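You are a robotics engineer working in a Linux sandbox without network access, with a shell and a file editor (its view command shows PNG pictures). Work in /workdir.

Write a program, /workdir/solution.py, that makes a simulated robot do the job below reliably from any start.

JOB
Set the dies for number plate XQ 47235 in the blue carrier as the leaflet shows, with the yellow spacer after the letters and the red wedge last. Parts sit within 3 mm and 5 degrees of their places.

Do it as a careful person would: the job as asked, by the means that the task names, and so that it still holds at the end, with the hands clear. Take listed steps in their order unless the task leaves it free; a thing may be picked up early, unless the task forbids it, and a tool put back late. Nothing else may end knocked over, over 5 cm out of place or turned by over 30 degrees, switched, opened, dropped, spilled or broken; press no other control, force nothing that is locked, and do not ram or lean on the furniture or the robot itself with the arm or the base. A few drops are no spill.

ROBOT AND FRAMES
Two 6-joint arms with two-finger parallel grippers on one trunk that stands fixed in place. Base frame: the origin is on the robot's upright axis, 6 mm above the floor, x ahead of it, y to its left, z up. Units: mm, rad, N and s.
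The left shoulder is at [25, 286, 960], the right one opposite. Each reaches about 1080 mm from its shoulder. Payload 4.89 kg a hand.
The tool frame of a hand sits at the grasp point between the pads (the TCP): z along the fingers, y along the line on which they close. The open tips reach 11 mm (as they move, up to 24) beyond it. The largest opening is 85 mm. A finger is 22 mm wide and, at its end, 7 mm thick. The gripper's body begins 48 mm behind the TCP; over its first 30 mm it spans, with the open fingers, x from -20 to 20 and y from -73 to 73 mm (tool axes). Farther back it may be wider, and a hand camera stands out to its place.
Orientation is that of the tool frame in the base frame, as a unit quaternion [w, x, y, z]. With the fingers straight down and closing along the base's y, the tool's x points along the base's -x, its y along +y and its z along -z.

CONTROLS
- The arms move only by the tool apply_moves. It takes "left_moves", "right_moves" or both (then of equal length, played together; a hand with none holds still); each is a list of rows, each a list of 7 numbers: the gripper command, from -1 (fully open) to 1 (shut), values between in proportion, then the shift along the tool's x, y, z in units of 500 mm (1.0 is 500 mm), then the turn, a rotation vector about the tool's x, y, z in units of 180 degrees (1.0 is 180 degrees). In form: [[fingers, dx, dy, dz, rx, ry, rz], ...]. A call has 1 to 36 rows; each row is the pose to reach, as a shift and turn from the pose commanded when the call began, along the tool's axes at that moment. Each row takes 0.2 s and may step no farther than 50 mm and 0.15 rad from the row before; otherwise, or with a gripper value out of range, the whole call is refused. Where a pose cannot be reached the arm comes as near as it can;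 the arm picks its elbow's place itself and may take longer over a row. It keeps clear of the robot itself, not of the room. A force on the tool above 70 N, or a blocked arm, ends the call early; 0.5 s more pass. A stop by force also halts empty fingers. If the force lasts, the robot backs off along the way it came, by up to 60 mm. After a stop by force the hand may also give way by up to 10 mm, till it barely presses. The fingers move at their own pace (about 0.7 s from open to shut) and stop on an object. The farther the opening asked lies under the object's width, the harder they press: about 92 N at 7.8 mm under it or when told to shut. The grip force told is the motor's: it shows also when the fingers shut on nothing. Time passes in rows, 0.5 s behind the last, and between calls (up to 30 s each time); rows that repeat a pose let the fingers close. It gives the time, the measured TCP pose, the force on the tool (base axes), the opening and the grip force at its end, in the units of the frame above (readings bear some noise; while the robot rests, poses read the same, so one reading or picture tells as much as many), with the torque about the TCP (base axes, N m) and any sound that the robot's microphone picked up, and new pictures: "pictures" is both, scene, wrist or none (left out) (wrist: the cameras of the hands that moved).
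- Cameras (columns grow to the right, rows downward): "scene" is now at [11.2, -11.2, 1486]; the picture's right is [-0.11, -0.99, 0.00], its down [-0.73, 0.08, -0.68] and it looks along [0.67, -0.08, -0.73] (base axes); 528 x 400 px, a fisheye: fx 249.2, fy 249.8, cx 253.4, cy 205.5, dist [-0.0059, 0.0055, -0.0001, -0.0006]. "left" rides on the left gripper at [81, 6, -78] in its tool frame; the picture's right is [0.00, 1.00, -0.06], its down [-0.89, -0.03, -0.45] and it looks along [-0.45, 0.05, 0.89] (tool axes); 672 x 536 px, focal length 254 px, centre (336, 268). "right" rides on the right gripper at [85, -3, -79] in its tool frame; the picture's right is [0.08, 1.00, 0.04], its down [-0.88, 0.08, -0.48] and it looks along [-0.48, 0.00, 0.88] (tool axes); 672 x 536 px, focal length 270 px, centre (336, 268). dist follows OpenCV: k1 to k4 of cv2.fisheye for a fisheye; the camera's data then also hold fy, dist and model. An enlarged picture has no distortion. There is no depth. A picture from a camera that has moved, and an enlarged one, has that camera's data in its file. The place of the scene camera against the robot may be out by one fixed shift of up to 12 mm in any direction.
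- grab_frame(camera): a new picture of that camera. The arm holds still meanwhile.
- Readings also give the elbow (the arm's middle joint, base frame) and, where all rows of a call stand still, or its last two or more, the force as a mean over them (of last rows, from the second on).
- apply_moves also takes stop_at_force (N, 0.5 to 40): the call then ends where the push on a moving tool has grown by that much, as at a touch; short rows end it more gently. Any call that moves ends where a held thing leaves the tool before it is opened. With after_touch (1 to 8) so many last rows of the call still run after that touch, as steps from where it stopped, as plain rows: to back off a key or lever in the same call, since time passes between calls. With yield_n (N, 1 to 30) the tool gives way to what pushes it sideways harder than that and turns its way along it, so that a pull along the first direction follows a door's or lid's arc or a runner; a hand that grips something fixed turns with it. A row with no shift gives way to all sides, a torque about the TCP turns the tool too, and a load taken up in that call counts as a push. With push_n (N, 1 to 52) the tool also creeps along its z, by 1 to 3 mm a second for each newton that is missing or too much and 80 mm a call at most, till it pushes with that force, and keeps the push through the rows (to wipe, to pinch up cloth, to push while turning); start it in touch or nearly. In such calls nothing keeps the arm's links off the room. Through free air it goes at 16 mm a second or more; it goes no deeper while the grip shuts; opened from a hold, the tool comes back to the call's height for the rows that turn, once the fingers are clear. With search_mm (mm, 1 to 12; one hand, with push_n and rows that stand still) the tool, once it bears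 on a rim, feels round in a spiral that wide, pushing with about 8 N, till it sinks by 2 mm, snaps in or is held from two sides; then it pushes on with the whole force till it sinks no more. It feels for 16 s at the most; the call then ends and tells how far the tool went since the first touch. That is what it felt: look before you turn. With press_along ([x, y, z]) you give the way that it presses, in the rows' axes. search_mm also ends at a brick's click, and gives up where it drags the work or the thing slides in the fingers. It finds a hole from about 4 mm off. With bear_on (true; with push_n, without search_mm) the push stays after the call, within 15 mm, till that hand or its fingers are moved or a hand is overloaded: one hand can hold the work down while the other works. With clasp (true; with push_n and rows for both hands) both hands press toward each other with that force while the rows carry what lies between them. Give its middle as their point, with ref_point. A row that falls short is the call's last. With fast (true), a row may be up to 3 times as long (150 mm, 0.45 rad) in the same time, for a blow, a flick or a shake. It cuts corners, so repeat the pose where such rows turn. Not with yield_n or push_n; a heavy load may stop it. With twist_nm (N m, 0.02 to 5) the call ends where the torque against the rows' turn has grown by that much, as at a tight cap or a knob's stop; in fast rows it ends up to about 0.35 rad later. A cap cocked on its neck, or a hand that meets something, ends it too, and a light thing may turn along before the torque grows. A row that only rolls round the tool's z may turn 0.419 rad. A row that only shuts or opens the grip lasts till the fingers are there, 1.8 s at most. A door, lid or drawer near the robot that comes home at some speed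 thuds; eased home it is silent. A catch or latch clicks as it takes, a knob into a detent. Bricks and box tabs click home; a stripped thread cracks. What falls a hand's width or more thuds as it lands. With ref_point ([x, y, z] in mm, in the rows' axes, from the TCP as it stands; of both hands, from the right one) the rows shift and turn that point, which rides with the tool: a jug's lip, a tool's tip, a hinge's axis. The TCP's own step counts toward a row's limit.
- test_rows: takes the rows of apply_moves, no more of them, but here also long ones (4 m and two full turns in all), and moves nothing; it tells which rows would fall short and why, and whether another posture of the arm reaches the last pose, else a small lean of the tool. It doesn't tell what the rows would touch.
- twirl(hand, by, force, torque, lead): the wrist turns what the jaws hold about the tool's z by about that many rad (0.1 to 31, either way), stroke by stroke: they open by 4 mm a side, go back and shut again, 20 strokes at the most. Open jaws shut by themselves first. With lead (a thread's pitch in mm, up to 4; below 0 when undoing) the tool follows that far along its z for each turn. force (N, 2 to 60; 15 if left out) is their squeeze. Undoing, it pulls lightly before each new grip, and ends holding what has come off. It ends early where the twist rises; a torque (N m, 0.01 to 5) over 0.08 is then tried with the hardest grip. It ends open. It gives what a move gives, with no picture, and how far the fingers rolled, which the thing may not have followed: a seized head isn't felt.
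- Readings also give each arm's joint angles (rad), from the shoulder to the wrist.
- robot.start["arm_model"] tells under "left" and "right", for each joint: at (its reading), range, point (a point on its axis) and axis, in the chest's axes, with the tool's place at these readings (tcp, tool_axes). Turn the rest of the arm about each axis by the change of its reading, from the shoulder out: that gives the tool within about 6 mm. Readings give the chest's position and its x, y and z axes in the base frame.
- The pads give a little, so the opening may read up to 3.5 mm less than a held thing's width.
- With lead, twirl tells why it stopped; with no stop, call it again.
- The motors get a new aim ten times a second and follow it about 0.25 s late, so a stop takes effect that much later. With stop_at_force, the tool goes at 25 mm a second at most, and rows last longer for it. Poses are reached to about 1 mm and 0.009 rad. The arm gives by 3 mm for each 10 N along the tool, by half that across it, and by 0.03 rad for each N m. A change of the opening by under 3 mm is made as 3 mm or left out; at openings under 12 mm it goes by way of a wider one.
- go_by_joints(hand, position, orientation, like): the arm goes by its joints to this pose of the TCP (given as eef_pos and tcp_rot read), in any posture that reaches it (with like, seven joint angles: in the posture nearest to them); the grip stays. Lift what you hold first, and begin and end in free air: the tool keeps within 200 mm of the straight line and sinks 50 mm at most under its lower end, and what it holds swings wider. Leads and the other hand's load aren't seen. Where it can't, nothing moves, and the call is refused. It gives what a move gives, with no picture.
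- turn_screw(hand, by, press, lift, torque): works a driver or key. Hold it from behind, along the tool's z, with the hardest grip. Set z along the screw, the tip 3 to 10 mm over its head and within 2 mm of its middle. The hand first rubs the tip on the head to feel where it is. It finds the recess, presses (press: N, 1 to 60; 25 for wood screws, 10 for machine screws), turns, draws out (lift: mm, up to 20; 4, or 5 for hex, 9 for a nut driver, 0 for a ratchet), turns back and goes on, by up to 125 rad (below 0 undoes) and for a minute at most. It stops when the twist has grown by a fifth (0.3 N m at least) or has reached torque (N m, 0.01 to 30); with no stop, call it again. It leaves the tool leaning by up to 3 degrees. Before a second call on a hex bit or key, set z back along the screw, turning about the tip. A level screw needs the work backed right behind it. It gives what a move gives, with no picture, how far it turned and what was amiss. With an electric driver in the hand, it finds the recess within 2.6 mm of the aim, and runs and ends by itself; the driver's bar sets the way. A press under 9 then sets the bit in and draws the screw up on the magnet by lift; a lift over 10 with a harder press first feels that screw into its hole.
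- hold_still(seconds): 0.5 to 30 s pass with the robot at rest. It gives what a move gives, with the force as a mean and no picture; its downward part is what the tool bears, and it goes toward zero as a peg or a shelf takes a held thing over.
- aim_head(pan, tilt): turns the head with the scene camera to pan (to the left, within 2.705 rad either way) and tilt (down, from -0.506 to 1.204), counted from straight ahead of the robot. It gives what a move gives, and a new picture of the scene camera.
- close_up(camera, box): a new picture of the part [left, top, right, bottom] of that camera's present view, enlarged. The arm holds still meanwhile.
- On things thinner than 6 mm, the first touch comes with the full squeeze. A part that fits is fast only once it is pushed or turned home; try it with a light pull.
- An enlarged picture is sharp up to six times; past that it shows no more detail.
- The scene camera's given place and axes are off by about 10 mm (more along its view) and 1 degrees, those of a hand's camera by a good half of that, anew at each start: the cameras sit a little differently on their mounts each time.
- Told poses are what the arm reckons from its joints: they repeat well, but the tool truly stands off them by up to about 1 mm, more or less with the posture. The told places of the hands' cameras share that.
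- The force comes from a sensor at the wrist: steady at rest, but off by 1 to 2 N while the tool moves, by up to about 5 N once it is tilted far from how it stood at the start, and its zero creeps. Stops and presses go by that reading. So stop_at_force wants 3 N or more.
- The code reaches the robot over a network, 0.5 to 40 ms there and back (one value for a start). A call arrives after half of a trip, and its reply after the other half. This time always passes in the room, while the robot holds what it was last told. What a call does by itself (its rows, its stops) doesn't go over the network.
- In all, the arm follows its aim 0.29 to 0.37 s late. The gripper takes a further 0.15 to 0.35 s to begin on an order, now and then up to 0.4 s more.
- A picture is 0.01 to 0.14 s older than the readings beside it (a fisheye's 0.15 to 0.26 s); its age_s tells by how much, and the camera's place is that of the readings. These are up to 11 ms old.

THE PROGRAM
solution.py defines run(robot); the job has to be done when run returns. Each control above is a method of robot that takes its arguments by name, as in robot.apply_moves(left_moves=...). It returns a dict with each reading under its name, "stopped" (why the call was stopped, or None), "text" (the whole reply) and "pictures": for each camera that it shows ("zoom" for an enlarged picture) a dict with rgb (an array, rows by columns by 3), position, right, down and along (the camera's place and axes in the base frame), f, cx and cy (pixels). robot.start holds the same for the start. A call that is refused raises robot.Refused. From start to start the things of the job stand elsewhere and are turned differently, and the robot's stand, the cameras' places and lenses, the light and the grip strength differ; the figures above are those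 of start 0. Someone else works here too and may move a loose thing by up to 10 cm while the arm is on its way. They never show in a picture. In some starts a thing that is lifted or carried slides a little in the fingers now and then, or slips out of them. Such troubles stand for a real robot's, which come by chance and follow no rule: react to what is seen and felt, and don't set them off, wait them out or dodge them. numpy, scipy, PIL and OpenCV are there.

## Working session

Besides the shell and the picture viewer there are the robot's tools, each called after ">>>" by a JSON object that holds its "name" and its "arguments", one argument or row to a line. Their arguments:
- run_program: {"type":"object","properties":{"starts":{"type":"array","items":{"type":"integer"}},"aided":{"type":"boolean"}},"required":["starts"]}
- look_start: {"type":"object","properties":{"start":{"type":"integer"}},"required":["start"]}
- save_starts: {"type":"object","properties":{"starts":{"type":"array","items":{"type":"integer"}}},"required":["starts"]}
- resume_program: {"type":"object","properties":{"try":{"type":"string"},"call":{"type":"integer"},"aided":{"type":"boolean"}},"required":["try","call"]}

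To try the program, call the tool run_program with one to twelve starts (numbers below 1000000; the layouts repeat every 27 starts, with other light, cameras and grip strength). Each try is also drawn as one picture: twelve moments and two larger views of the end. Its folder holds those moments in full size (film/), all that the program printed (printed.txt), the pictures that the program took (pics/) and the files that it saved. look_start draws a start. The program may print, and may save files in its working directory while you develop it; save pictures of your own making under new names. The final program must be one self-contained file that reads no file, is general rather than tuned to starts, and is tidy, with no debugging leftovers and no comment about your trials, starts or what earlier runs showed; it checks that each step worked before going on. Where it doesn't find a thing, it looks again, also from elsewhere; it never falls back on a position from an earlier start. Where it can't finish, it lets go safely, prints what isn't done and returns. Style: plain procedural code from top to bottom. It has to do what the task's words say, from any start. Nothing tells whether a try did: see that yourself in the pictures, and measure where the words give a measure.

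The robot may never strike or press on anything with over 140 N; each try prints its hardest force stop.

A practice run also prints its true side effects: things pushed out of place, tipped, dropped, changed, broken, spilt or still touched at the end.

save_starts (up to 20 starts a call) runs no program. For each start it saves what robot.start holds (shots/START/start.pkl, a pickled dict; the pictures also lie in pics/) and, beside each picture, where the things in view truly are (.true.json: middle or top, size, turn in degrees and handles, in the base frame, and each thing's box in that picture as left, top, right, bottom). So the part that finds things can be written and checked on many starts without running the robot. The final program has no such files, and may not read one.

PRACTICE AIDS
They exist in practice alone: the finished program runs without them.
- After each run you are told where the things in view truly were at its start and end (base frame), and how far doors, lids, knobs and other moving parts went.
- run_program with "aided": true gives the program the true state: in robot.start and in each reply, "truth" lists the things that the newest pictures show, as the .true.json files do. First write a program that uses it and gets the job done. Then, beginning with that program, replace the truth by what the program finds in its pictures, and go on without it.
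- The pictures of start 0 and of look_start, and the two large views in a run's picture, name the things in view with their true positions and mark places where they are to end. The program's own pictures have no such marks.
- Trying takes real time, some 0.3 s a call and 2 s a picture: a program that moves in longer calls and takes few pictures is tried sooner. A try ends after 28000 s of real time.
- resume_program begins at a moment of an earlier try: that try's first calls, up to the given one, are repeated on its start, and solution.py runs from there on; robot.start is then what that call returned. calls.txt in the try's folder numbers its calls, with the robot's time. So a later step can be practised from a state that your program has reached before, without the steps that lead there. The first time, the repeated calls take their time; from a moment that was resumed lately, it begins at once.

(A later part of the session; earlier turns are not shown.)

```bash
cd /workdir && awk 'length>120' dev/sol.py | head; wc -l dev/sol.py; cat dev/sol.py | sed -n 1,420p
```

```text
1485 dev/sol.py
"""Set the dies of number plate XQ 47235, the spacer and the wedge in the blue carrier.

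Both hand cameras are first trued up on the carrier's white rim. Then each part, in the leaflet's order, is
found by its shape, gripped by its ends, measured in the fingers, lowered into the pocket and pressed down.
Pictures then have to show it flat and the whole row in place. A part that was moved or has slipped is looked
for again. One that lies on another face, or that no hand can take straight to its place, is first set down
on a free spot of the pan.

Poses are 4 x 4 matrices in the base frame, in mm and rad. A part's frame lies in the middle of its top face,
x along its width and y up its sign. The carrier's lies in the middle of its rim's top, x towards the wedge.
"""
from itertools import product

import cv2
import numpy as np
from scipy.ndimage import gaussian_filter1d
from scipy.optimize import least_squares
from scipy.spatial.transform import Rotation

ORDER = ["X", "Q", "spacer", "4", "7", "2", "3", "5", "wedge"]
EITHER_WAY = ("spacer", "wedge")

# Proportions of the things. One common factor, job["size"], is measured and scales them all.
WIDTH, LENGTH, HEIGHT = 31.1, 52.8, 18.1
FACE = (15.28, 26.13)                   # half sides of a die's top, less its rounded edges
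RELIEF = 2.6                            # height of a sign
RINGS = (12.74, 10.87, 9.38)            # the spacer's rings: place, outer and inner radius
HANDLE = (6.2, 18.4, 16.0)              # the wedge's handle: half sides and height
TAPER = (3.9, 5.9)                      # the chamfer round the wedge's foot: width and height
RIM, POCKET, PLATE = (147.8, 33.4), (141.2, 26.8), (154.5, 49.0)    # half sides
POCKET_DEPTH, CARRIER_HEIGHT = 6.8, 19.9
PITCH = 31.35
PAN_RIM, PAN_FLOOR = 8.0, 5.0           # the pan's rim over its floor, and its floor over the bench

# A die's plain faces: the die's half sides with that face up, and the turn that brings it up.
PLAIN = {"back": ((WIDTH / 2, LENGTH / 2, HEIGHT / 2), (0, np.pi, 0)),
         "side": ((HEIGHT / 2, LENGTH / 2, WIDTH / 2), (0, np.pi / 2, 0)),
         "end": ((WIDTH / 2, HEIGHT / 2, LENGTH / 2), (np.pi / 2, 0, 0))}

# Outlines of the raised signs, as x,y corners in tenths of a mm; "|" begins a hole.
SIGNS = {
    "X": "-120,230 -31,10 -121,-229 -68,-229 -6,-53 67,-230 120,-230 25,7 115,230 63,230 1,64 -66,230",
    "Q": "-56,225 -95,198 -117,146 -118,-50 -108,-99 -82,-136 -43,-154 11,-158 53,-206 87,-231 97,-189 56,-151 "
         "97,-122 118,-67 119,122 113,166 96,198 62,222 7,232 | 17,191 37,184 51,170 60,143 60,-60 54,-89 "
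         "37,-110 -2,-119 -39,-108 -60,-76 -60,135 -56,162 -41,181 -14,191",
    "4": "-2,229 -122,-44 -122,-106 13,-107 14,-231 70,-231 70,-107 122,-107 122,-56 70,-55 70,229 | 12,157 "
         "14,-55 -64,-55",
    "7": "-104,232 -105,186 37,186 -59,-229 7,-229 105,202 104,232",
    "2": "59,221 7,230 -48,222 -85,200 -110,159 -118,83 -54,83 -51,130 -41,157 -25,177 1,184 28,178 46,165 "
         "56,139 57,97 40,47 -122,-188 -121,-229 -111,-230 109,-231 109,-181 -48,-180 -28,-152 97,24 116,65 "
         "121,115 114,163 93,199",
    "3": "35,228 -32,228 -75,212 -106,183 -119,143 -121,101 -60,101 -49,157 -29,179 4,184 39,175 55,150 59,111 "
         "51,71 28,49 -16,42 -16,22 -16,-10 35,-24 56,-63 58,-125 42,-170 18,-184 -32,-181 -53,-151 -59,-102 "
         "-121,-102 -118,-147 -102,-188 -67,-217 -14,-230 47,-224 85,-203 108,-172 121,-129 121,-79 112,-39 "
         "93,-10 57,17 90,35 115,68 122,106 117,154 102,188 78,211",
    "5": "-111,230 -110,-13 -57,-13 -37,13 -11,25 26,23 51,-1 59,-62 55,-137 46,-164 28,-181 -6,-186 -33,-178 "
         "-51,-150 -59,-97 -61,-100 -123,-100 -113,-172 -88,-205 -59,-223 -13,-232 47,-226 89,-198 115,-148 "
         "124,-64 116,-2 94,39 56,64 -2,68 -57,48 -53,150 -52,173 103,173 104,230",
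    "K": "-123,231 -123,-230 -60,-230 -59,-67 -28,-11 61,-230 120,-230 15,27 106,231 49,231 -59,9 -60,231",
    "1": "79,230 31,231 -9,202 -81,179 -80,135 11,151 11,-230 79,-230",
    "8": "-19,230 -67,215 -95,188 -109,160 -116,124 -113,80 -95,43 -63,13 -97,-17 -111,-41 -121,-73 -121,-127 "
         "-105,-179 -75,-212 -32,-228 27,-229 74,-212 102,-182 116,-149 121,-108 118,-64 102,-24 64,12 110,68 "
         "115,129 101,177 78,208 41,226 | -5,-14 28,-21 47,-40 57,-67 60,-106 53,-151 37,-175 13,-183 -17,-182 "
         "-35,-176 -51,-159 -59,-131 -61,-86 -52,-46 -37,-25 | -3,186 25,181 43,163 52,126 46,71 30,47 8,39 "
         "-9,41 -35,51 -49,75 -54,121 -45,162 -29,181",
}

# The arm: upper arm and forearm together, sideways offset of the wrist, its last link, and the tool.
ARM, WRIST_OFFSET, WRIST_LINK, TOOL = 817.0, 134.0, 100.0, 242.0
MAX_ROLL = np.radians(172.5)
MAX_OPENING, FINGER_HALF_WIDTH = 85.0, 11.0
SIDE = {"left": 1, "right": -1}
DOWN = np.diag([-1.0, 1.0, -1.0, 1.0])

BENCH = (800.0, 0.0, 760.0)             # where the search for the carrier begins
HOVER = 45.0                            # a hand looks at a part from this far over its grip
CARRY = 25.0                            # a carried part's foot stays this far over the carrier's rim
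ENTRY_GAP = 2.0                         # a part goes down into the pocket this far short of its place
CLOSE_UP = 1.5                          # and is slid up to this far past it, which leaves the wedge some play

# How far a fit may plausibly stray from its guess, along and about the thing's own axes.
LEVEL = (5, 5, 5, 0, 0, 0.1)
LOOSE = (5, 5, 10, 0.1, 0.1, 0.1)
IN_PLANE = (3, 3, 0, 0, 0, 0.03)
SIDEWAYS = (0.3, 3, 3, 0, 0, 0.03)
GRIPPED = (5, 1, 3, 0, 0.1, 0.01)


class Trouble(Exception):
    """A step did not work."""


# ---------------------------------------------------------------- geometry

def frame(shift=(0, 0, 0), turn=(0, 0, 0)):
    pose = np.eye(4)
    pose[:3, :3] = cv2.Rodrigues(np.array(turn, float))[0]
    pose[:3, 3] = shift
    return pose


def level(position, yaw):
    return frame(position, (0, 0, yaw))


def raised(pose, height):
    return frame((0, 0, height)) @ pose


def yaw_of(pose):
    return np.arctan2(pose[1, 0], pose[0, 0])


def levelled(pose):
    return level(pose[:3, 3], yaw_of(pose))


def slope_of(pose):
    return np.arccos(np.clip(pose[2, 2], -1, 1))


def wrapped(angle):
    return (angle + np.pi) % (2 * np.pi) - np.pi


def placed(pose, points):
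    return np.asarray(points) @ pose[:3, :3].T + pose[:3, 3]


def local(pose, points):
    return (np.asarray(points) - pose[:3, 3]) @ pose[:3, :3]


def offset(origin, pose):
    """The shift and the rotation vector that lead from origin to pose, in origin's axes."""
    step = np.linalg.inv(origin) @ pose
    return step[:3, 3], Rotation.from_matrix(step[:3, :3]).as_rotvec()


def around(pose, step):
    """The pose and its four neighbours."""
    return [pose @ frame((x * step, y * step, 0)) for x, y in ((0, 0), (-1, 0), (1, 0), (0, -1), (0, 1))]


def box(pose, half, low, high):
    """An upright box in a thing's frame, as its middle's pose and its half sides."""
    return pose @ frame((0, 0, (low + high) / 2)), np.array([half[0], half[1], (high - low) / 2])


def corners(solid):
    return placed(solid[0], np.array(list(product((-1, 1), repeat=3))) * solid[1])


def turned(pose, turn, size):
    """A part's pose after a turn about its middle."""
    middle = frame((0, 0, -HEIGHT / 2 * size))
    return pose @ middle @ frame(turn=turn) @ np.linalg.inv(middle)


def part_boxes(name, pose, size):
    boxes = [box(pose, (WIDTH / 2 * size, LENGTH / 2 * size), -HEIGHT * size, 0)]
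    if name == "wedge":
        boxes.append(box(pose, np.multiply(HANDLE, size), 0, HANDLE[2] * size))
    elif name != "spacer":
        boxes.append(box(pose, (12 * size, 23 * size), 0, RELIEF * size))
    return boxes


def wall_boxes(pose, inner, outer, low, high):
    """The four walls of a rectangular rim."""
    middle, thick = np.add(outer, inner) / 2, np.subtract(outer, inner) / 2
    return ([box(pose @ frame((sign * middle[0], 0, 0)), (thick[0], outer[1]), low, high) for sign in (1, -1)]
            + [box(pose @ frame((0, sign * middle[1], 0)), (outer[0], thick[1]), low, high) for sign in (1, -1)])


def clearance(first, second):
    """A lower bound of the gap between two sets of boxes; below 0 where two of them may overlap."""
    (poses, halves), (others, other_halves) = (map(np.array, zip(*boxes)) for boxes in (first, second))
    between = others[None, :, :3, 3] - poses[:, None, :3, 3]
    cosines = np.abs(np.einsum("aki,bkj->abij", poses[:, :3, :3], others[:, :3, :3]))
    ours = (np.abs(np.einsum("abk,aki->abi", between, poses[:, :3, :3])) - halves[:, None]
            - np.einsum("abij,bj->abi", cosines, other_halves))
    theirs = (np.abs(np.einsum("abk,bkj->abj", between, others[:, :3, :3])) - other_halves
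              - np.einsum("abij,ai->abj", cosines, halves))
    return np.maximum(ours, theirs).max(2).min()


def hidden(points, eye, boxes):
    """Which points have a box between them and the eye."""
    blocked = np.zeros(len(points), bool)
    for pose, half in boxes:
        start = local(pose, points)
        way = local(pose, eye) - start + 1e-9
        first, second = (-half + 0.3 - start) / way, (half - 0.3 - start) / way
        enter, leave = np.minimum(first, second).max(1), np.maximum(first, second).min(1)
        blocked |= (enter < leave) & (leave > 0)
    return blocked


def rectangle(half):
    return np.array([(1, 1), (-1, 1), (-1, -1), (1, -1)]) * np.asarray(half[:2])


def outlines(name):
    """The dark marks on a part's top, as polygons that have the dark on their left."""
    if name == "spacer":
        angles = np.linspace(0, 2 * np.pi, 36, endpoint=False)
        circle = np.c_[np.cos(angles), np.sin(angles)]
        return [ring + (0, y) for y in (RINGS[0], -RINGS[0]) for ring in (circle * RINGS[1], circle[::-1] * RINGS[2])]
    return [np.array([corner.split(",") for corner in loop.split()], float) / 10 for loop in SIGNS[name].split("|")]


def wedge_corners():
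    """The corners of the wedge's body, and those of its handle."""
    half, origin = np.array([WIDTH, LENGTH]) / 2, np.eye(4)
    body = [corners(box(origin, half, TAPER[1] - HEIGHT, 0)), corners(box(origin, half - TAPER[0], -HEIGHT, 0))]
    return np.vstack(body), corners(box(origin, HANDLE, 0, HANDLE[2]))


def wedge_shadows(eye):
    """The outlines that the wedge's body and handle cast on its top's plane from the eye, with their heights."""
    shadows = []
    for points in wedge_corners():
        points[:, :2] = eye[:2] + (points[:, :2] - eye[:2]) * eye[2] / (eye[2] - points[:, 2:])
        shadows.append(points[cv2.convexHull(np.float32(points[:, :2]), returnPoints=False)[:, 0]])
    return shadows


def along(polygon, step):
    """Points along a polygon's sides, and the level outward normals there."""
    polygon = np.pad(polygon, ((0, 0), (0, 3 - polygon.shape[1])))
    points, normals = [], []
    for start, side in zip(polygon, np.roll(polygon, -1, axis=0) - polygon):
        length = np.hypot(*side[:2])
        count = int(np.ceil(length / step))
        points += [start + side * (k + 0.5) / count for k in range(count)]
        normals += [(side[1] / length, -side[0] / length, 0)] * count
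    return np.array(points), np.array(normals)


# ---------------------------------------------------------------- pictures

def camera_pose(picture):
    pose = frame(picture["position"])
    pose[:3, :3] = Rotation.from_matrix(np.column_stack([picture[k] for k in ("right", "down", "along")])).as_matrix()
    return pose


def make_view(picture, hand, bias):
    told = camera_pose(picture)
    return {"hand": hand, "told": told, "pose": told @ frame(bias[:3], bias[3:]), "f": picture["f"],
            "centre": np.array([picture["cx"], picture["cy"]]), "rgb": np.asarray(picture["rgb"], np.float32)}


def project(view, points):
    seen = local(view["pose"], points)
    return seen[..., :2] / np.maximum(seen[..., 2:], 1) * view["f"] + view["centre"]


def in_picture(view, pixels):
    return ((pixels > 1) & (pixels < np.array(view["rgb"].shape[1::-1]) - 2)).all(-1)


def flatten(view, plane, half, grain):
    """The picture redrawn on a plane at grain mm a pixel (x to the right, y downward), and where it is valid."""
    x, y = np.meshgrid(*[np.arange(-round(h / grain), round(h / grain) + 1) * grain for h in half])
    pixels = project(view, placed(plane, np.dstack([x, y, 0 * x]))).astype(np.float32)
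    shrink = grain * view["f"] / local(view["pose"], plane[:3, 3])[2]
    smooth = cv2.GaussianBlur(view["rgb"], (0, 0), max(0.4 * shrink, 0.3))
    return cv2.remap(smooth, pixels, None, cv2.INTER_LINEAR, borderMode=cv2.BORDER_REPLICATE), in_picture(view, pixels)


def flat_point(plane, image, pixel, grain):
    """Where a pixel (column, row) of a flattened picture lies."""
    return placed(plane, [*((np.array(pixel) - (np.array(image.shape[1::-1]) - 1) / 2) * grain), 0])


def drawn(polygons, shape, grain, yaw=0.0, shift=(0, 0)):
    """Polygons (mm) filled with 1 on a ground of 0, laid out like a flattened picture."""
    fine = np.zeros((shape[0] * 4, shape[1] * 4), np.uint8)
    turn, middle = level((0, 0, 0), yaw)[:2, :2], (np.array(fine.shape[::-1]) - 1) / 2
    cv2.fillPoly(fine, [np.int32(np.round(((p @ turn.T + shift) / grain * 4 + middle) * 16)) for p in polygons], 255,
                 shift=4)
    return cv2.resize(fine, shape[1::-1], interpolation=cv2.INTER_AREA).astype(np.float32) / 255


def is_red(rgb):
    red, green, blue = np.moveaxis(rgb, -1, 0)
    return red - green - 0.75 * np.maximum(green - blue, 0) > 40


def correlation(first, second):
    first, second = first - first.mean(), second - second.mean()
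    return (first * second).sum() / np.sqrt((first ** 2).sum() * (second ** 2).sum() + 1e-9)


# ---------------------------------------------------------------- fitting a shape to a picture

def wedge_edges(eye):
    """Where the wedge's red ends, and where it gets darker because a side shows below the top."""
    shadows = wedge_shadows(eye)
    points, normals = map(np.vstack, zip(*[along(shadow, 1) for shadow in shadows]))
    outer = np.array([all(cv2.pointPolygonTest(np.float32(shadow[:, :2]), tuple(beside[:2]), False) < 0
                          for shadow in shadows) for beside in points + 0.5 * normals])
    points[:, :2] += (eye[:2] - points[:, :2]) * points[:, 2:] / eye[2]
    top, outward = along(rectangle((WIDTH / 2, LENGTH / 2)), 1)
    shaded = ((eye - top) * outward).sum(1) > 0.08 * eye[2]
    return [(points[outer], normals[outer], (1, -1, 0), -1), (top[shaded], outward[shaded], (1, 0, 0), -1)]


def edges(name, eye):
    """A thing's edges as the eye sees them, in groups.

    A group has points, normals, a mix of red, green and blue, and +1 or -1 as that mix rises or falls along them.
    """
    if name == "carrier":
        points, normals = along(rectangle(RIM), 2)
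        wall = ((eye - points) * normals).sum(1) / eye[2] * POCKET_DEPTH
        distinct = (wall < 0.3) | (wall > 2.5)      # a wall that shows narrowly blurs with its top edge
        return [(points[distinct], normals[distinct], (1.5, 0, -1), -1)]
    if name in PLAIN:
        return [(*along(rectangle(np.subtract(PLAIN[name][0], 0.2)), 1), (0, 1, 0), -1)]
    if name == "wedge":
        return wedge_edges(eye)
    points, normals = map(np.vstack, zip(*[along(loop, 1.2) for loop in outlines(name)]))
    if name != "spacer":
        points[((eye - points) * normals).sum(1) < 0, 2] = RELIEF
    return [(points, normals, (0, 1, 0), 1), (*along(rectangle(FACE), 1.5), (0, 1, 0), -1)]


def trace(view, name, pose, size, span, boxes=()):
    """Look for each visible edge point within span mm of where the pose puts it."""
    eye = view["pose"][:3, 3]
    rows = [(point, normal, mix, sign) for points, normals, mix, sign in edges(name, local(pose, eye) / size)
            for point, normal in zip(points, normals)]
    points, normals, mixes, polarity = map(np.array, zip(*rows))
    world, outward = placed(pose, points * size), normals @ pose[:3, :3].T
    pixels = project(view, world)
    tangent = project(view, world + np.cross(outward, pose[:3, 2])) - pixels
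    across = tangent[:, ::-1] * (1, -1) / (np.linalg.norm(tangent, axis=1, keepdims=True) + 1e-9)
    across *= np.sign(((project(view, world + outward) - pixels) * across).sum(1, keepdims=True))
    zoom = view["f"] / np.maximum(local(view["pose"], world)[:, 2], 1)
    steps = np.linspace(-span, span, 41)
    rays = pixels[:, None] + (steps * zoom[:, None])[..., None] * across[:, None]
    visible = in_picture(view, rays).all(1) & ~hidden(world, eye, boxes)
    blur = max(1.5, 0.6 / np.median(zoom) / (steps[1] - steps[0]))
    profiles = (cv2.remap(view["rgb"], np.float32(rays), None, cv2.INTER_LINEAR) * mixes[:, None]).sum(2)
    contrast = gaussian_filter1d(profiles, blur, axis=1, order=1) * blur * 2.5 * polarity[:, None]
    peaks = contrast[:, 1:-1] >= np.maximum(contrast[:, :-2], contrast[:, 2:]).clip(12)
    rank = contrast + profiles * (name == "carrier")    # in glare the plate's edge is sharper, but the rim is lighter
    peak = np.where(peaks, rank[:, 1:-1], -np.inf).argmax(1) + 1
    before, best, after = (contrast[np.arange(len(peak)), peak + k] for k in (-1, 0, 1))
    found = visible & peaks.any(1)
    where = steps[peak] + (steps[1] - steps[0]) * 0.5 * (before - after) / np.minimum(before - 2 * best + after, -1e-6)
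    return {"points": points[found], "pixels": (pixels + (where * zoom)[:, None] * across)[found],
            "across": (across / zoom[:, None])[found], "bloom": (polarity / zoom)[found], "visible": visible.sum()}


def misfit(view, match, pose, size):
    """How far (mm) each traced edge point lies from where the pose puts it."""
    return ((project(view, placed(pose, match["points"] * size)) - match["pixels"]) * match["across"]).sum(1)


def softened(misfits, scale):
    """Residuals whose squares grow only slowly beyond the scale, so that stray edges count for little."""
    return np.sign(misfits) * scale * np.sqrt(np.log1p((misfits / scale) ** 2))


def fit(view, name, guess, size, slack, boxes=(), spans=(3, 1.5, 0.9)):
    """The pose near the guess that suits the picture best, and the share of the visible edges that lie there.

    Light may bloom over the edges, so a common widening is fitted along with the pose.
    """
    def changed(values):
        return guess @ frame(*np.split(values[:6] * slack, 2))

    def misfits(values, match):
        return misfit(view, match, changed(values), size) + 0.2 * values[6] * match["bloom"]

    def residuals(values, match, span):
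        return np.r_[softened(misfits(values, match), span / 5), 0.3 * values]

    change = np.zeros(7)
    for span in spans:
        match = trace(view, name, changed(change), size, span, boxes)
        if len(match["points"]) < 25:
            return guess, 0.0
        change = least_squares(residuals, change, max_nfev=12, args=(match, span)).x
    change[6] = np.clip(change[6], -2, 2)
    close = np.abs(misfits(change, match)) < np.maximum(0.6 * np.abs(match["bloom"]), 0.45)
    return changed(change), close.sum() / match["visible"]


def unshaded(image, valid):
    """The valid pixels, less the smooth fall of light across them."""
    y, x = np.array(np.nonzero(valid)) / len(valid)
    shading = np.column_stack([x ** 0, x, y, x * x, x * y, y * y])
    return image[valid] - shading @ np.linalg.lstsq(shading, image[valid], rcond=None)[0]


def wedge_likeness(view, pose, size):
    """The body's sides do not count: they may be dark, or hidden by a neighbour."""
    flat, valid = flatten(view, pose, (45, 55), 0.7)
    casts = rectangle((WIDTH / 2, LENGTH / 2)), *wedge_shadows(local(pose, view["pose"][:3, 3]) / size)
    top, body, handle = (drawn([cast[:, :2] * size], valid.shape, 0.7) for cast in casts)
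    shape, red = np.maximum(top, handle), flat[..., 0] - flat[..., 1]
    full = 0.75 * np.median(red[shape > 0.5])
    valid &= (cv2.dilate(body + handle, np.ones((15, 15))) > 0) & (body < shape + 0.1)
    return correlation(np.clip(red, 0, full)[valid], shape[valid]) if valid.sum() > 3000 else 0.0


def likeness(view, name, pose, size):
    """The correlation of the picture with what the part would look like at this pose."""
    if name == "wedge":
        return wedge_likeness(view, pose, size)
    eye = local(pose, view["pose"][:3, 3])
    flat, valid = flatten(view, pose, np.multiply(FACE, size) - 1, 0.5)
    heights = [0] if name == "spacer" else [0, RELIEF * size / 2, RELIEF * size]
    marks = [loop * size for loop in outlines(name)]
    dark = np.max([drawn(marks, valid.shape, 0.5, shift=-eye[:2] / eye[2] * h) for h in heights], axis=0)
```

```bash
cd /workdir && sed -n 420,900p dev/sol.py
```

```text
    dark = np.max([drawn(marks, valid.shape, 0.5, shift=-eye[:2] / eye[2] * h) for h in heights], axis=0)
    seen, dark = (cv2.GaussianBlur(image, (0, 0), 1.2) for image in (flat[..., 1], dark))
    return correlation(unshaded(seen, valid), -unshaded(dark, valid)) if valid.mean() > 0.8 else 0.0


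def best_fit(view, name, guesses, size, slack, boxes=()):
    """Fit a part from each guess until one is beyond doubt. A pose that is turned from the first has to do better.

    Gives the pose and its merit, which is 1 at the most. The wedge bears no sign, so its edges count for more.
    """
    best, bar = (guesses[0], 0.0), 0.0
    for guess in guesses:
        pose, share = fit(view, name, guess, size, slack, boxes)
        merit = min(likeness(view, name, pose, size), share + (0.15 if name == "wedge" else 0.3))
        rank = merit + 0.3 * share - 0.25 * np.linalg.norm(offset(guesses[0], pose)[1])
        if rank > bar:
            best, bar = (pose, merit), rank + 0.02
        if merit > 0.85 and share > 0.9:
            break
    return best


# ---------------------------------------------------------------- finding things in a picture

def spot_carrier(view, plane, half, yaws, scales, size):
    """Search a level plane for the white rim. Gives the pose at which a rim of this size would look like that."""
    grain = 2.0
    flat, valid = flatten(view, plane, half, grain)
    ridges = np.minimum(cv2.morphologyEx(flat[..., 0], cv2.MORPH_TOPHAT, np.ones((9, 9))), 70) * valid
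    best = (-np.inf,)
    for yaw, scale in product(yaws, scales):
        reach = np.abs(rectangle(RIM) @ level((0, 0, 0), yaw)[:2, :2].T).max(0) * scale + 12
        shape = tuple(2 * np.int32(reach[::-1] / grain) + 1)
        ring = drawn([rectangle(RIM) * scale, rectangle(POCKET) * scale], shape, grain, yaw)
        pattern = cv2.GaussianBlur(ring, (0, 0), 0.7) - cv2.GaussianBlur(ring, (0, 0), 3.5)
        _, score, _, corner = cv2.minMaxLoc(cv2.matchTemplate(ridges, pattern / ring.sum(), cv2.TM_CCORR))
        if score > best[0]:
            best = (score, np.add(corner, np.array(shape[::-1]) // 2), yaw, scale)
    _, pixel, yaw, scale = best
    eye = view["pose"][:3, 3]
    return level(eye + (flat_point(plane, flat, pixel, grain) - eye) * size / scale, yaw_of(plane) + yaw)


def spot_signs(view, plane, half, size):
    """Search a level plane for dies and the spacer. Gives the likeliest places of each, as (name, guesses)."""
    grain, shape = 1.3, (49, 49)
    flat, valid = flatten(view, plane, np.add(half, 32), grain)
    grey = cv2.GaussianBlur(flat[..., 1], (0, 0), 0.7) - 128
    marks = {name: [loop * size for loop in outlines(name)] for name in (*SIGNS, "spacer")}
    scores, turns = ({name: np.zeros(np.subtract(grey.shape, 48), np.float32) for name in marks} for _ in range(2))
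    for yaw in np.radians(np.arange(0, 360, 8)):
        face = drawn([rectangle(FACE) * size * 0.92], shape, grain, yaw)
        total, squares = (cv2.matchTemplate(image, face, cv2.TM_CCORR) for image in (grey, grey ** 2))
        spread = np.sqrt(np.maximum(squares - total ** 2 / face.sum(), 0) + 30 * face.sum())
        for name, loops in marks.items():
            light = -cv2.GaussianBlur(drawn(loops, shape, grain, yaw), (0, 0), 0.9)
            light -= (light * face).sum() / face.sum()
            score = cv2.matchTemplate(grey, light * face / np.sqrt((light ** 2 * face).sum()), cv2.TM_CCORR) / spread
            turns[name][score > scores[name]] = yaw
            scores[name] = np.maximum(scores[name], score * valid[24:-24, 24:-24])
    spots = []
    for name, _ in product(marks, range(3)):
        _, score, _, pixel = cv2.minMaxLoc(scores[name])
        cv2.circle(scores[name], pixel, int(20 / grain), 0, -1)
        if score > 0.45:
            yaw = yaw_of(plane) + turns[name][pixel[::-1]]
            spots.append((name, [level(flat_point(plane, scores[name], pixel, grain), yaw)]))
    return spots


def spot_wedge(view, plane, half, size):
    """Search a level plane for red patches of the wedge's size. Gives them as spot_signs does."""
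    flat, valid = flatten(view, plane, np.add(half, 80), 1.0)
    red = np.uint8(is_red(flat) & valid)
    _, _, stats, middles = cv2.connectedComponentsWithStats(red)
    spots = []
    for area, middle in zip(stats[1:, cv2.CC_STAT_AREA], middles[1:]):
        if 1000 < area < 7000:
            patch, guesses = cv2.getRectSubPix(np.float32(red), (161, 161), tuple(middle)), []
            centre = level(flat_point(plane, flat, middle, 1.0), yaw_of(plane))
            for yaw in np.radians(np.arange(0, 180, 5)):
                eye = local(centre @ level((0, 0, 0), yaw), view["pose"][:3, 3]) / size
                shape = np.maximum(*[drawn([cast[:, :2] * size], (121, 121), 1.0, yaw) for cast in wedge_shadows(eye)])
                scores = cv2.matchTemplate(patch - 0.5, shape, cv2.TM_CCORR)
                _, score, _, pixel = cv2.minMaxLoc(scores)
                guesses.append((-score, yaw, level(flat_point(centre, scores, pixel, 1.0), yaw_of(plane) + yaw)))
            spots.append(("wedge", [guess[2] for guess in sorted(guesses)[:4]]))
    return spots


def fit_lying(view, name, guesses, size, boxes=()):
    """As best_fit, for a part that lies free: it is taken as level unless it clearly slopes."""
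    pose, merit = best_fit(view, name, guesses, size, LOOSE, boxes)
    flat, flat_merit = best_fit(view, name, [levelled(guess) for guess in (pose, *guesses)], size, LEVEL, boxes)
    slight = slope_of(pose) < np.linalg.norm(local(view["pose"], pose[:3, 3])) / 2300
    return (flat, flat_merit) if slight or flat_merit > merit else (pose, merit)


def find_parts(view, plane, half, size):
    """The parts that lie face up, by name. Of two readings of one spot the better counts.

    The plane is that of the parts' tops in the pan. What seems to be sunk in the bench is nearer than it looks.
    """
    spots = spot_signs(view, plane, half, size) + spot_wedge(view, plane, half, size)
    fits = [(name, *fit_lying(view, name, guesses, size)) for name, guesses in spots]
    found = {}
    for name, pose, merit in sorted(fits, key=lambda result: -result[2]):
        alone = all(np.linalg.norm(other[:2, 3] - pose[:2, 3]) > 18 for other in found.values())
        height, ray = pose[2, 3] - plane[2, 3], view["pose"][:3, 3] - pose[:3, 3]
        if merit > 0.87 and alone and -35 < height < 50:
            found.setdefault(name, frame(ray / ray[2] * max(-PAN_FLOOR - height, 0)) @ pose)
    return found


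# ---------------------------------------------------------------- finding a part that has tumbled

def edge_maps(view, layers, half, bins):
    """For each direction in which the picture may get darker: where on each layer it does so, at 2 mm a cell."""
    maps = []
    for layer in layers:
        flat, valid = flatten(view, layer, (half, half), 1.0)
        grey = cv2.GaussianBlur(flat[..., 1], (0, 0), 0.7)
        strength, angle = cv2.cartToPolar(-cv2.Sobel(grey, -1, 1, 0), -cv2.Sobel(grey, -1, 0, 1))
        strength, angle = np.uint8(np.minimum(strength / 8, 15) * valid), np.int16(angle / (2 * np.pi) * bins)
        maps.append([cv2.dilate(strength * ((angle - k + 2) % bins < 4), np.ones((3, 3)))[::2, ::2]
                     for k in range(bins)])
    return np.stack(maps, axis=1)


def spot_faces(views, plane, size, boxes):
    """Search the free space over a plane for a light face that all views show. Gives (name, pose), the best first."""
    half, margin, bins, cell = 136, np.array([18, 18, 12]), 32, np.array([2.0, 2.0, 3.0])
    heights = np.arange(-50, 80, cell[2])
    maps = [edge_maps(view, [raised(plane, height) for height in heights], half, bins) for view in views]
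    eyes = [local(plane, view["pose"][:3, 3]) for view in views]
    sides = np.arange(-half, half + 1, cell[0])[margin[0]:-margin[0]]
    middles = np.stack(np.meshgrid(heights[margin[2]:-margin[2]], sides, sides, indexing="ij")[::-1], axis=-1)
    free = np.all([(np.abs(local(np.linalg.inv(plane) @ pose, middles)) > reach + 6).any(-1)
                   for pose, reach in boxes], axis=0)
    leans = [(x, y, 0) for x, y in product(np.arange(-3, 4) * 0.27, repeat=2) if np.hypot(x, y) < 0.87]
    spots = []
    for (name, (reach, _)), lean, yaw in product(PLAIN.items(), leans, np.arange(16) * np.pi / 16):
        face = frame(turn=lean) @ level((0, 0, reach[2] * size), yaw)
        outline = placed(face, np.c_[rectangle(reach) * size, np.zeros(4)])
        score = np.zeros(free.shape, np.uint16)
        for start, side in zip(outline, np.roll(outline, -1, axis=0) - outline):
            seen = [side - eye * side[2] / eye[2] for eye in eyes]
            evidence = sum(layers[round(np.arctan2(-x, y) / (2 * np.pi) * bins)]
                           for layers, (x, y, _) in zip(maps, seen))
            for share in (0.12, 0.37, 0.63, 0.88):
                x, y, z = np.int32(np.round((start + side * share) / cell)) + margin
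                score += evidence[z:z + len(free), y:y + len(sides), x:x + len(sides)]
        best = np.unravel_index((score * free).argmax(), free.shape)
        spots.append((int(score[best]), name, plane @ frame(middles[best]) @ face))
    return [spot[1:] for spot in sorted(spots, key=lambda spot: -spot[0])]


def fit_face(views, name, pose, size, boxes):
    """The pose of a plain face that suits all views best, and the share of its edges that were found there."""
    def residuals(values, matches, span):
        trial = pose @ frame(values[:3], values[3:] / 20)
        misfits = [misfit(view, match, trial, size) for view, match in zip(views, matches)]
        return np.r_[softened(np.concatenate(misfits), span / 3), 0.1 * values]

    for span in (3.5, 2, 1.2):
        matches = [trace(view, name, pose, size, span, boxes) for view in views]
        change = least_squares(residuals, np.zeros(6), max_nfev=10, args=(matches, span)).x
        pose = pose @ frame(change[:3], change[3:] / 20)
    return pose, np.mean([len(match["points"]) for match in matches]) / len(edges(name, None)[0][0])


def plain(view, pose, half):
    """Whether a face shows no sign."""
    flat, valid = flatten(view, pose, np.subtract(half[:2], 2.5), 0.7)
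    return valid.all() and unshaded(flat[..., 1], valid).std() < 0.06 * flat[..., 1].mean()


def find_tumbled_die(views, plane, size, boxes):
    """The pose of a die or spacer that lies anyhow among the boxes, but for the side that its sign is on; or None."""
    spots = spot_faces(views, plane, size, boxes)[:25]
    fits = [(name, *fit_face(views, name, face, size, boxes)) for name, face in spots]
    for name, face, share in sorted(fits, key=lambda result: -result[2]):
        reach, turn = PLAIN[name]
        if slope_of(face) < 0.1:
            face = levelled(face)
        pose = turned(face @ frame((0, 0, (HEIGHT / 2 - reach[2]) * size)), turn, size)
        if share > 0.72 and clearance(part_boxes("spacer", pose, size), boxes) > -8:
            return pose
    return None


def find_tumbled_wedge(views, plane, size):
    """The pose at which the wedge just fills its red patch in all views, or None."""
    normals, distances = [], []
    for view in views:
        flat, valid = flatten(view, plane, (150, 150), 0.5)
        red = np.uint8(is_red(flat) & valid)
        patches = cv2.findContours(red, cv2.RETR_EXTERNAL, cv2.CHAIN_APPROX_SIMPLE)[0]
        patches = [patch for patch in patches if cv2.contourArea(patch) > 2000]
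        if not patches:
            return None
        eye = view["pose"][:3, 3]
        hull = np.array([flat_point(plane, flat, pixel, 0.5) for pixel in max(patches, key=cv2.contourArea)[:, 0]])
        for angle in np.arange(36) * np.pi / 18:
            extreme = hull[(hull @ (np.cos(angle), np.sin(angle), 0)).argmax()]
            normal = np.cross((-np.sin(angle), np.cos(angle), 0), eye - extreme)
            normals.append(normal / np.linalg.norm(normal))
            distances.append(normals[-1] @ eye)
    normals, points = np.array(normals), np.vstack(wedge_corners()) * size
    solver = np.linalg.pinv(normals)

    def gaps(pose):
        return distances - (normals @ placed(pose, points).T).max(1)

    def centred(turn):
        return np.r_[solver @ gaps(frame(turn=turn)), turn]

    def residuals(values):
        return softened(gaps(frame(values[:3], values[3:])), 1.0)

    guesses = sorted(map(centred, Rotation.random(3000, random_state=0).as_rotvec()),
                     key=lambda values: np.linalg.norm(residuals(values)))
    results = [least_squares(residuals, guess, x_scale="jac") for guess in guesses[:20]]
    best = min(results, key=lambda result: result.cost)
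    return frame(best.x[:3], best.x[3:]) if np.median(np.abs(best.fun)) < 0.7 else None


# ---------------------------------------------------------------- the arms

def tool_pose(job, hand):
    w, x, y, z = job["reading"][hand + "_tcp_rot"]
    return frame(job["reading"][hand + "_eef_pos"], Rotation.from_quat((x, y, z, w)).as_rotvec())


def posture(job, hand, pose):
    """For a pose of the tool: the reach that the arm has to spare, the arm's heading and the wrist's roll."""
    fingers = pose[:3, 2]
    wrist = pose[:3, 3] - TOOL * fingers - job["shoulder"][hand]
    heading = np.arctan2(wrist[1], wrist[0]) + SIDE[hand] * np.arcsin(min(WRIST_OFFSET / np.hypot(*wrist[:2]), 1))
    across = np.array([-np.sin(heading), np.cos(heading), 0])
    link = np.cross(fingers, across)
    link /= np.linalg.norm(link)
    stretch = np.linalg.norm(np.cross(wrist - WRIST_LINK * link, across))
    return ARM - stretch, heading, np.arctan2(np.cross(pose[:3, 0], link) @ fingers, -link @ pose[:3, 0])


def reachable(job, hand, pose):
    spare, _, roll = posture(job, hand, pose)
    return 12 < spare < 550 and abs(roll) < MAX_ROLL


def posed(attitude):
    """The tool's pose for x, y, z, yaw, and the fingers' lean along the two yawed axes."""
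    x, y, z, yaw, forward, sideways = attitude
    return level((x, y, z), yaw) @ frame(turn=(sideways, -forward, 0)) @ DOWN


def attitude_of(job, hand, pose):
    """The inverse of posed, with the yaw on the turn that the wrist can take."""
    z, w = Rotation.from_matrix((pose @ DOWN)[:3, :3]).as_quat()[2:]
    _, heading, roll = posture(job, hand, pose)
    yaw = heading - roll + wrapped(2 * np.arctan2(z, w) - heading + roll)
    lean = offset(level(pose[:3, 3], yaw), pose @ DOWN)[1]
    return np.r_[pose[:3, 3], yaw, -lean[1], lean[0]]


def drawn_in(job, hand, pose, spare):
    """The pose, shifted towards the shoulder as far as it takes for the arm to have this much reach to spare."""
    for _ in range(2):
        left_over, heading, _ = posture(job, hand, pose)
        pose = frame(np.array([np.cos(heading), np.sin(heading), 0]) * min(left_over - spare, 0)) @ pose
    return pose


def path(job, hand, origin, goal, step):
    """Poses that lead the tool to the goal: straight, except where the arm would come near its full stretch."""
    start, end = (attitude_of(job, hand, pose) for pose in (origin, goal))
    first, last = (min(posture(job, hand, pose)[0], 20) for pose in (origin, goal))
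    way = end - start
    count = int(np.ceil(max(np.linalg.norm(way[:3]) / step, (abs(way[3]) + np.linalg.norm(way[4:])) / 0.14, 1)))
    while True:
        poses = [drawn_in(job, hand, posed(start + way * share), first + (last - first) * share)
                 for share in np.linspace(0, 1, count + 1)]
        if np.linalg.norm(np.diff(np.array(poses)[:, :3, 3], axis=0), axis=1).max() < 48:
            return poses[1:]
        count += 1


def play(job, hand, poses, **options):
    """One call of rows through the poses. Tells whether it ran to its end.

    Rows count from the commanded pose. The robot does not tell it, so it is kept in job["aim"].
    """
    fingers = float(np.clip(1 - 2 * job["opening"][hand] / MAX_OPENING, -1, 1))
    steps = [offset(job["aim"][hand], pose) for pose in poses]
    rows = [[fingers, *(shift / 500).tolist(), *(turn / np.pi).tolist()] for shift, turn in steps]
    job["reading"] = job["robot"].apply_moves(**{hand + "_moves": rows}, **options)
    job["aim"][hand] = tool_pose(job, hand) if job["reading"]["stopped"] else poses[-1]
    return not job["reading"]["stopped"]


def move(job, hand, goal, step=45.0):
    """Drive the tool to the goal through free air, where the measured pose can correct the kept aim."""
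    for _ in range(6):
        poses = (path(job, hand, job["aim"][hand], goal, step) + [goal])[:20]
        if not play(job, hand, poses):
            raise Trouble(f"the {hand} hand did not get through: {job['reading']['stopped']}")
        shift, turn = offset(poses[-1], tool_pose(job, hand))
        arrived = np.linalg.norm(shift) < 2.5 and np.linalg.norm(turn) < 0.025
        trust = 0.3 if arrived else 1.0
        job["aim"][hand] = poses[-1] @ frame(trust * shift, trust * turn)
        if arrived and poses[-1] is goal:
            return
    raise Trouble(f"the {hand} hand does not reach {np.round(goal[:3, 3])}")


def feel(job, hand, goal, force, step=2.5):
    """Drive the tool slowly to the goal, stopping at a touch. Gives the way that is left."""
    poses = path(job, hand, job["aim"][hand], goal, step)
    for first in range(0, len(poses), 30):
        if not play(job, hand, poses[first:first + 30], stop_at_force=force):
            break
    return np.linalg.norm(goal[:3, 3] - tool_pose(job, hand)[:3, 3])


def set_fingers(job, hand, opening):
    job["opening"][hand] = opening
    play(job, hand, [job["aim"][hand]] * 6)


def finger_reach(opening):
    """How far the finger tips reach beyond the TCP; they swing on links."""
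    return np.sqrt(57 ** 2 - (opening / 2 - 6) ** 2) - 32.7


def hand_boxes(pose, opening):
    """The fingers, the gripper's body and, last, the camera."""
    tip, inner = finger_reach(opening), opening / 2
    boxes = []
    for half_width, thickness, low, high in ((FINGER_HALF_WIDTH, 7, 8, 0), (FINGER_HALF_WIDTH, 11, 18, 8),
                                             (13.5, 17, 30, 18), (20, 32, 80, 30)):
        boxes += [box(pose @ frame((0, side * (inner + thickness / 2), 0)), (half_width, thickness / 2),
                      tip - low, tip - high) for side in (1, -1)]
    return boxes + [box(pose, (20, 45), -78, -48), box(pose, (40, 45), -280, -78),
                    box(pose @ frame((80, 0, 0)), (35, 35), -125, -60)]


def rise(job, hand, height):
    """Go straight up till the TCP is at least this high."""
    if job["aim"][hand][2, 3] < height - 3:
        move(job, hand, drawn_in(job, hand, raised(job["aim"][hand], height - job["aim"][hand][2, 3]), 12))


def park(job, hand):
    goal = posed((*(job["shoulder"][hand] + (450, 0, 90)), 0, 0, 0))
    if np.linalg.norm(goal[:3, 3] - job["aim"][hand][:3, 3]) > 10:
        rise(job, hand, job["carrier"][2, 3] + 70)
        move(job, hand, goal)


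def take_turn(job, hand):
    """Clear the bench of the other hand, and bring this one above everything that lies there."""
    park(job, "right" if hand == "left" else "left")
    rise(job, hand, job["carrier"][2, 3] + 55)


# ---------------------------------------------------------------- looking

def look(job, hand, points):
    """An enlarged picture by the hand's camera that takes in these points, with what the hand hides of it."""
    first = job["robot"].start["pictures"][hand]
    whole = make_view(first, hand, np.zeros(6))
    whole["pose"] = tool_pose(job, hand) @ job["mount"][hand] @ frame(*np.split(job["bias"][hand], 2))
    limits = np.array(first["rgb"].shape[1::-1])
    pixels = np.clip(project(whole, points), 0, limits)
    sides = limits * max((np.ptp(pixels, axis=0) / limits).max(), 1 / 6)
    corner = np.clip((pixels.min(0) + pixels.max(0) - sides) / 2, 0, limits - sides)
    reply = job["robot"].close_up(camera=hand, box=[int(v) for v in (*corner, *(corner + sides))])
    view = make_view(reply["pictures"]["zoom"], hand, job["bias"][hand])
    view["hand boxes"] = hand_boxes(tool_pose(job, hand), job["reading"][hand + "_gripper_width"])[:-1]
    return view


def viewpoint(job, hand, target, distance, yaw, lean):
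    """A pose from which the camera sees the target past the fingers. The hand leans out as far as it has to."""
    outward = (target - job["shoulder"][hand])[:2]
    sight = job["mount"][hand][:3, 3] + distance * np.array([-np.sin(0.17), 0, np.cos(0.17)])
    for extra in np.arange(0, 0.9, 0.08):
        forward, sideways = lean + extra * outward / np.linalg.norm(outward)
        pose = frame(target, (sideways, -forward, 0)) @ level((0, 0, 0), yaw) @ DOWN @ frame(-sight)
        if reachable(job, hand, pose) and clearance(hand_boxes(pose, MAX_OPENING), obstacles(job)) > 10:
            return pose
    raise Trouble(f"the {hand} hand cannot look at {np.round(target)}")


def look_at(job, hand, plane, half, distance, yaw=0.0, lean=(0.0, 0.0)):
    """Bring the camera over a rectangle of a level plane and take its picture."""
    take_turn(job, hand)
    move(job, hand, viewpoint(job, hand, plane[:3, 3], distance, yaw_of(plane) + np.pi / 2 + yaw, np.array(lean)))
    return look(job, hand, corners(box(plane, half, 0, 0)))


def nearer_hand(pose):
    return "left" if pose[1, 3] > 0 else "right"


def backdrop(job):
    """The space behind the pan, where the leaflet stands."""
    return box(job["pan"] @ frame((0, job["pan half"][1] + 245, 0)), (job["pan half"][0] - 30, 200), 0, 300)


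def obstacles(job, without=None):
    """Boxes for all that is known to lie on the bench."""
    size, carrier, half = job["size"], job["carrier"], job["pan half"]
    boxes = [backdrop(job), box(job["pan"], (900, 400), -50, -PAN_FLOOR), box(job["pan"], half, -PAN_FLOOR, 0),
             *wall_boxes(job["pan"], half - 7, half, 0, PAN_RIM),
             box(carrier, np.multiply(PLATE, size), -CARRIER_HEIGHT * size, -POCKET_DEPTH * size),
             *wall_boxes(carrier, np.multiply(POCKET, size), np.multiply(RIM, size), -POCKET_DEPTH * size, 0)]
    return boxes + boxes_of_parts(job, without)


def screens(job, view, name):
    """What may hide some of a part. The carrier's rim mirrors all that is low in the pocket."""
    return (view["hand boxes"] + boxes_of_parts(job, name)
            + [box(job["carrier"], np.multiply(RIM, job["size"]), -POCKET_DEPTH, 7)])


def rim_screens(view, boxes):
    """What may hide the carrier's rim. Where the rim shows close beside a part, their edges could be mixed up."""
    return view["hand boxes"] + [(pose, half + (3.5, 3.5, 0)) for pose, half in boxes]


def boxes_of_parts(job, without=None):
    return [solid for name, pose in job["parts"].items() if name != without
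            for solid in part_boxes(name, pose, job["size"])]


# ---------------------------------------------------------------- finding the carrier, the pan and the parts

def see_carrier(job, view, guess, reach, turn):
    """Find the rim within reach mm and turn rad of the guess. Gives its pose, or None."""
    size, boxes = job["size"], view["hand boxes"]
    spotted = spot_carrier(view, guess, np.add((175, 70), reach) + (0, 150 * np.sin(turn)),
                           np.arange(-turn, turn + 0.01, 0.03), size * np.arange(0.875, 1.13, 0.025), size)
    pose, share = fit(view, "carrier", spotted, size, (5, 5, 10, 0.005, 0.005, 0.1), boxes, (5, 3, 1.5))
    return pose if share > 0.4 else None


def search_carrier(job):
    """Look for the carrier from above, wherever it may stand."""
    for aside in (0, 200, -200, 100, -100):
        plane = job["carrier"] @ frame((aside, 0, 0))
        hand = "left" if aside <= 0 else "right"
        pose = see_carrier(job, look_at(job, hand, plane, (380, 220), 400), plane, (220, 110), 0.6)
        if pose is not None:
            job["carrier"] = levelled(pose)
            return
    raise Trouble("the carrier is not to be seen")


def true_cameras(job):
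    """Solve for the carrier's pose, its size and the errors of the cameras' given places, from views all round.

    The two arms may differ a little in where they reckon things to be. Tells whether the views agree.
    """
    views, matches, pose = [], [], job["carrier"]
    for hand, (aside, distance, yaw, lean) in product(SIDE, (
            (0, 380, 0, (0, 0)), (0, 210, 1.5, (0, -0.55)), (-100, 170, 0, (0, 0)),
            (0, 210, 0, (0.55, 0)), (100, 170, 0, (0, 0)), (0, 210, -1.5, (0, 0.55)))):
        views.append(look_at(job, hand, job["carrier"] @ frame((aside, 0, 0)), (180, 60), distance, yaw, lean))
        pose = see_carrier(job, views[-1], levelled(pose), 40, 0.09)
        if pose is None:
            return False
        matches.append(trace(views[-1], "carrier", pose, job["size"], 1.5, views[-1]["hand boxes"]))

    def adopt(values):
        job["carrier"], job["size"] = level(values[:3], values[3]), values[4]
        job["bias"] = dict(zip(SIDE, np.split(values[8:], 2)))
        for view in views:
            hand = view["hand"]
            view["pose"] = frame(SIDE[hand] * values[5:8]) @ view["told"] @ frame(*np.split(job["bias"][hand], 2))
```

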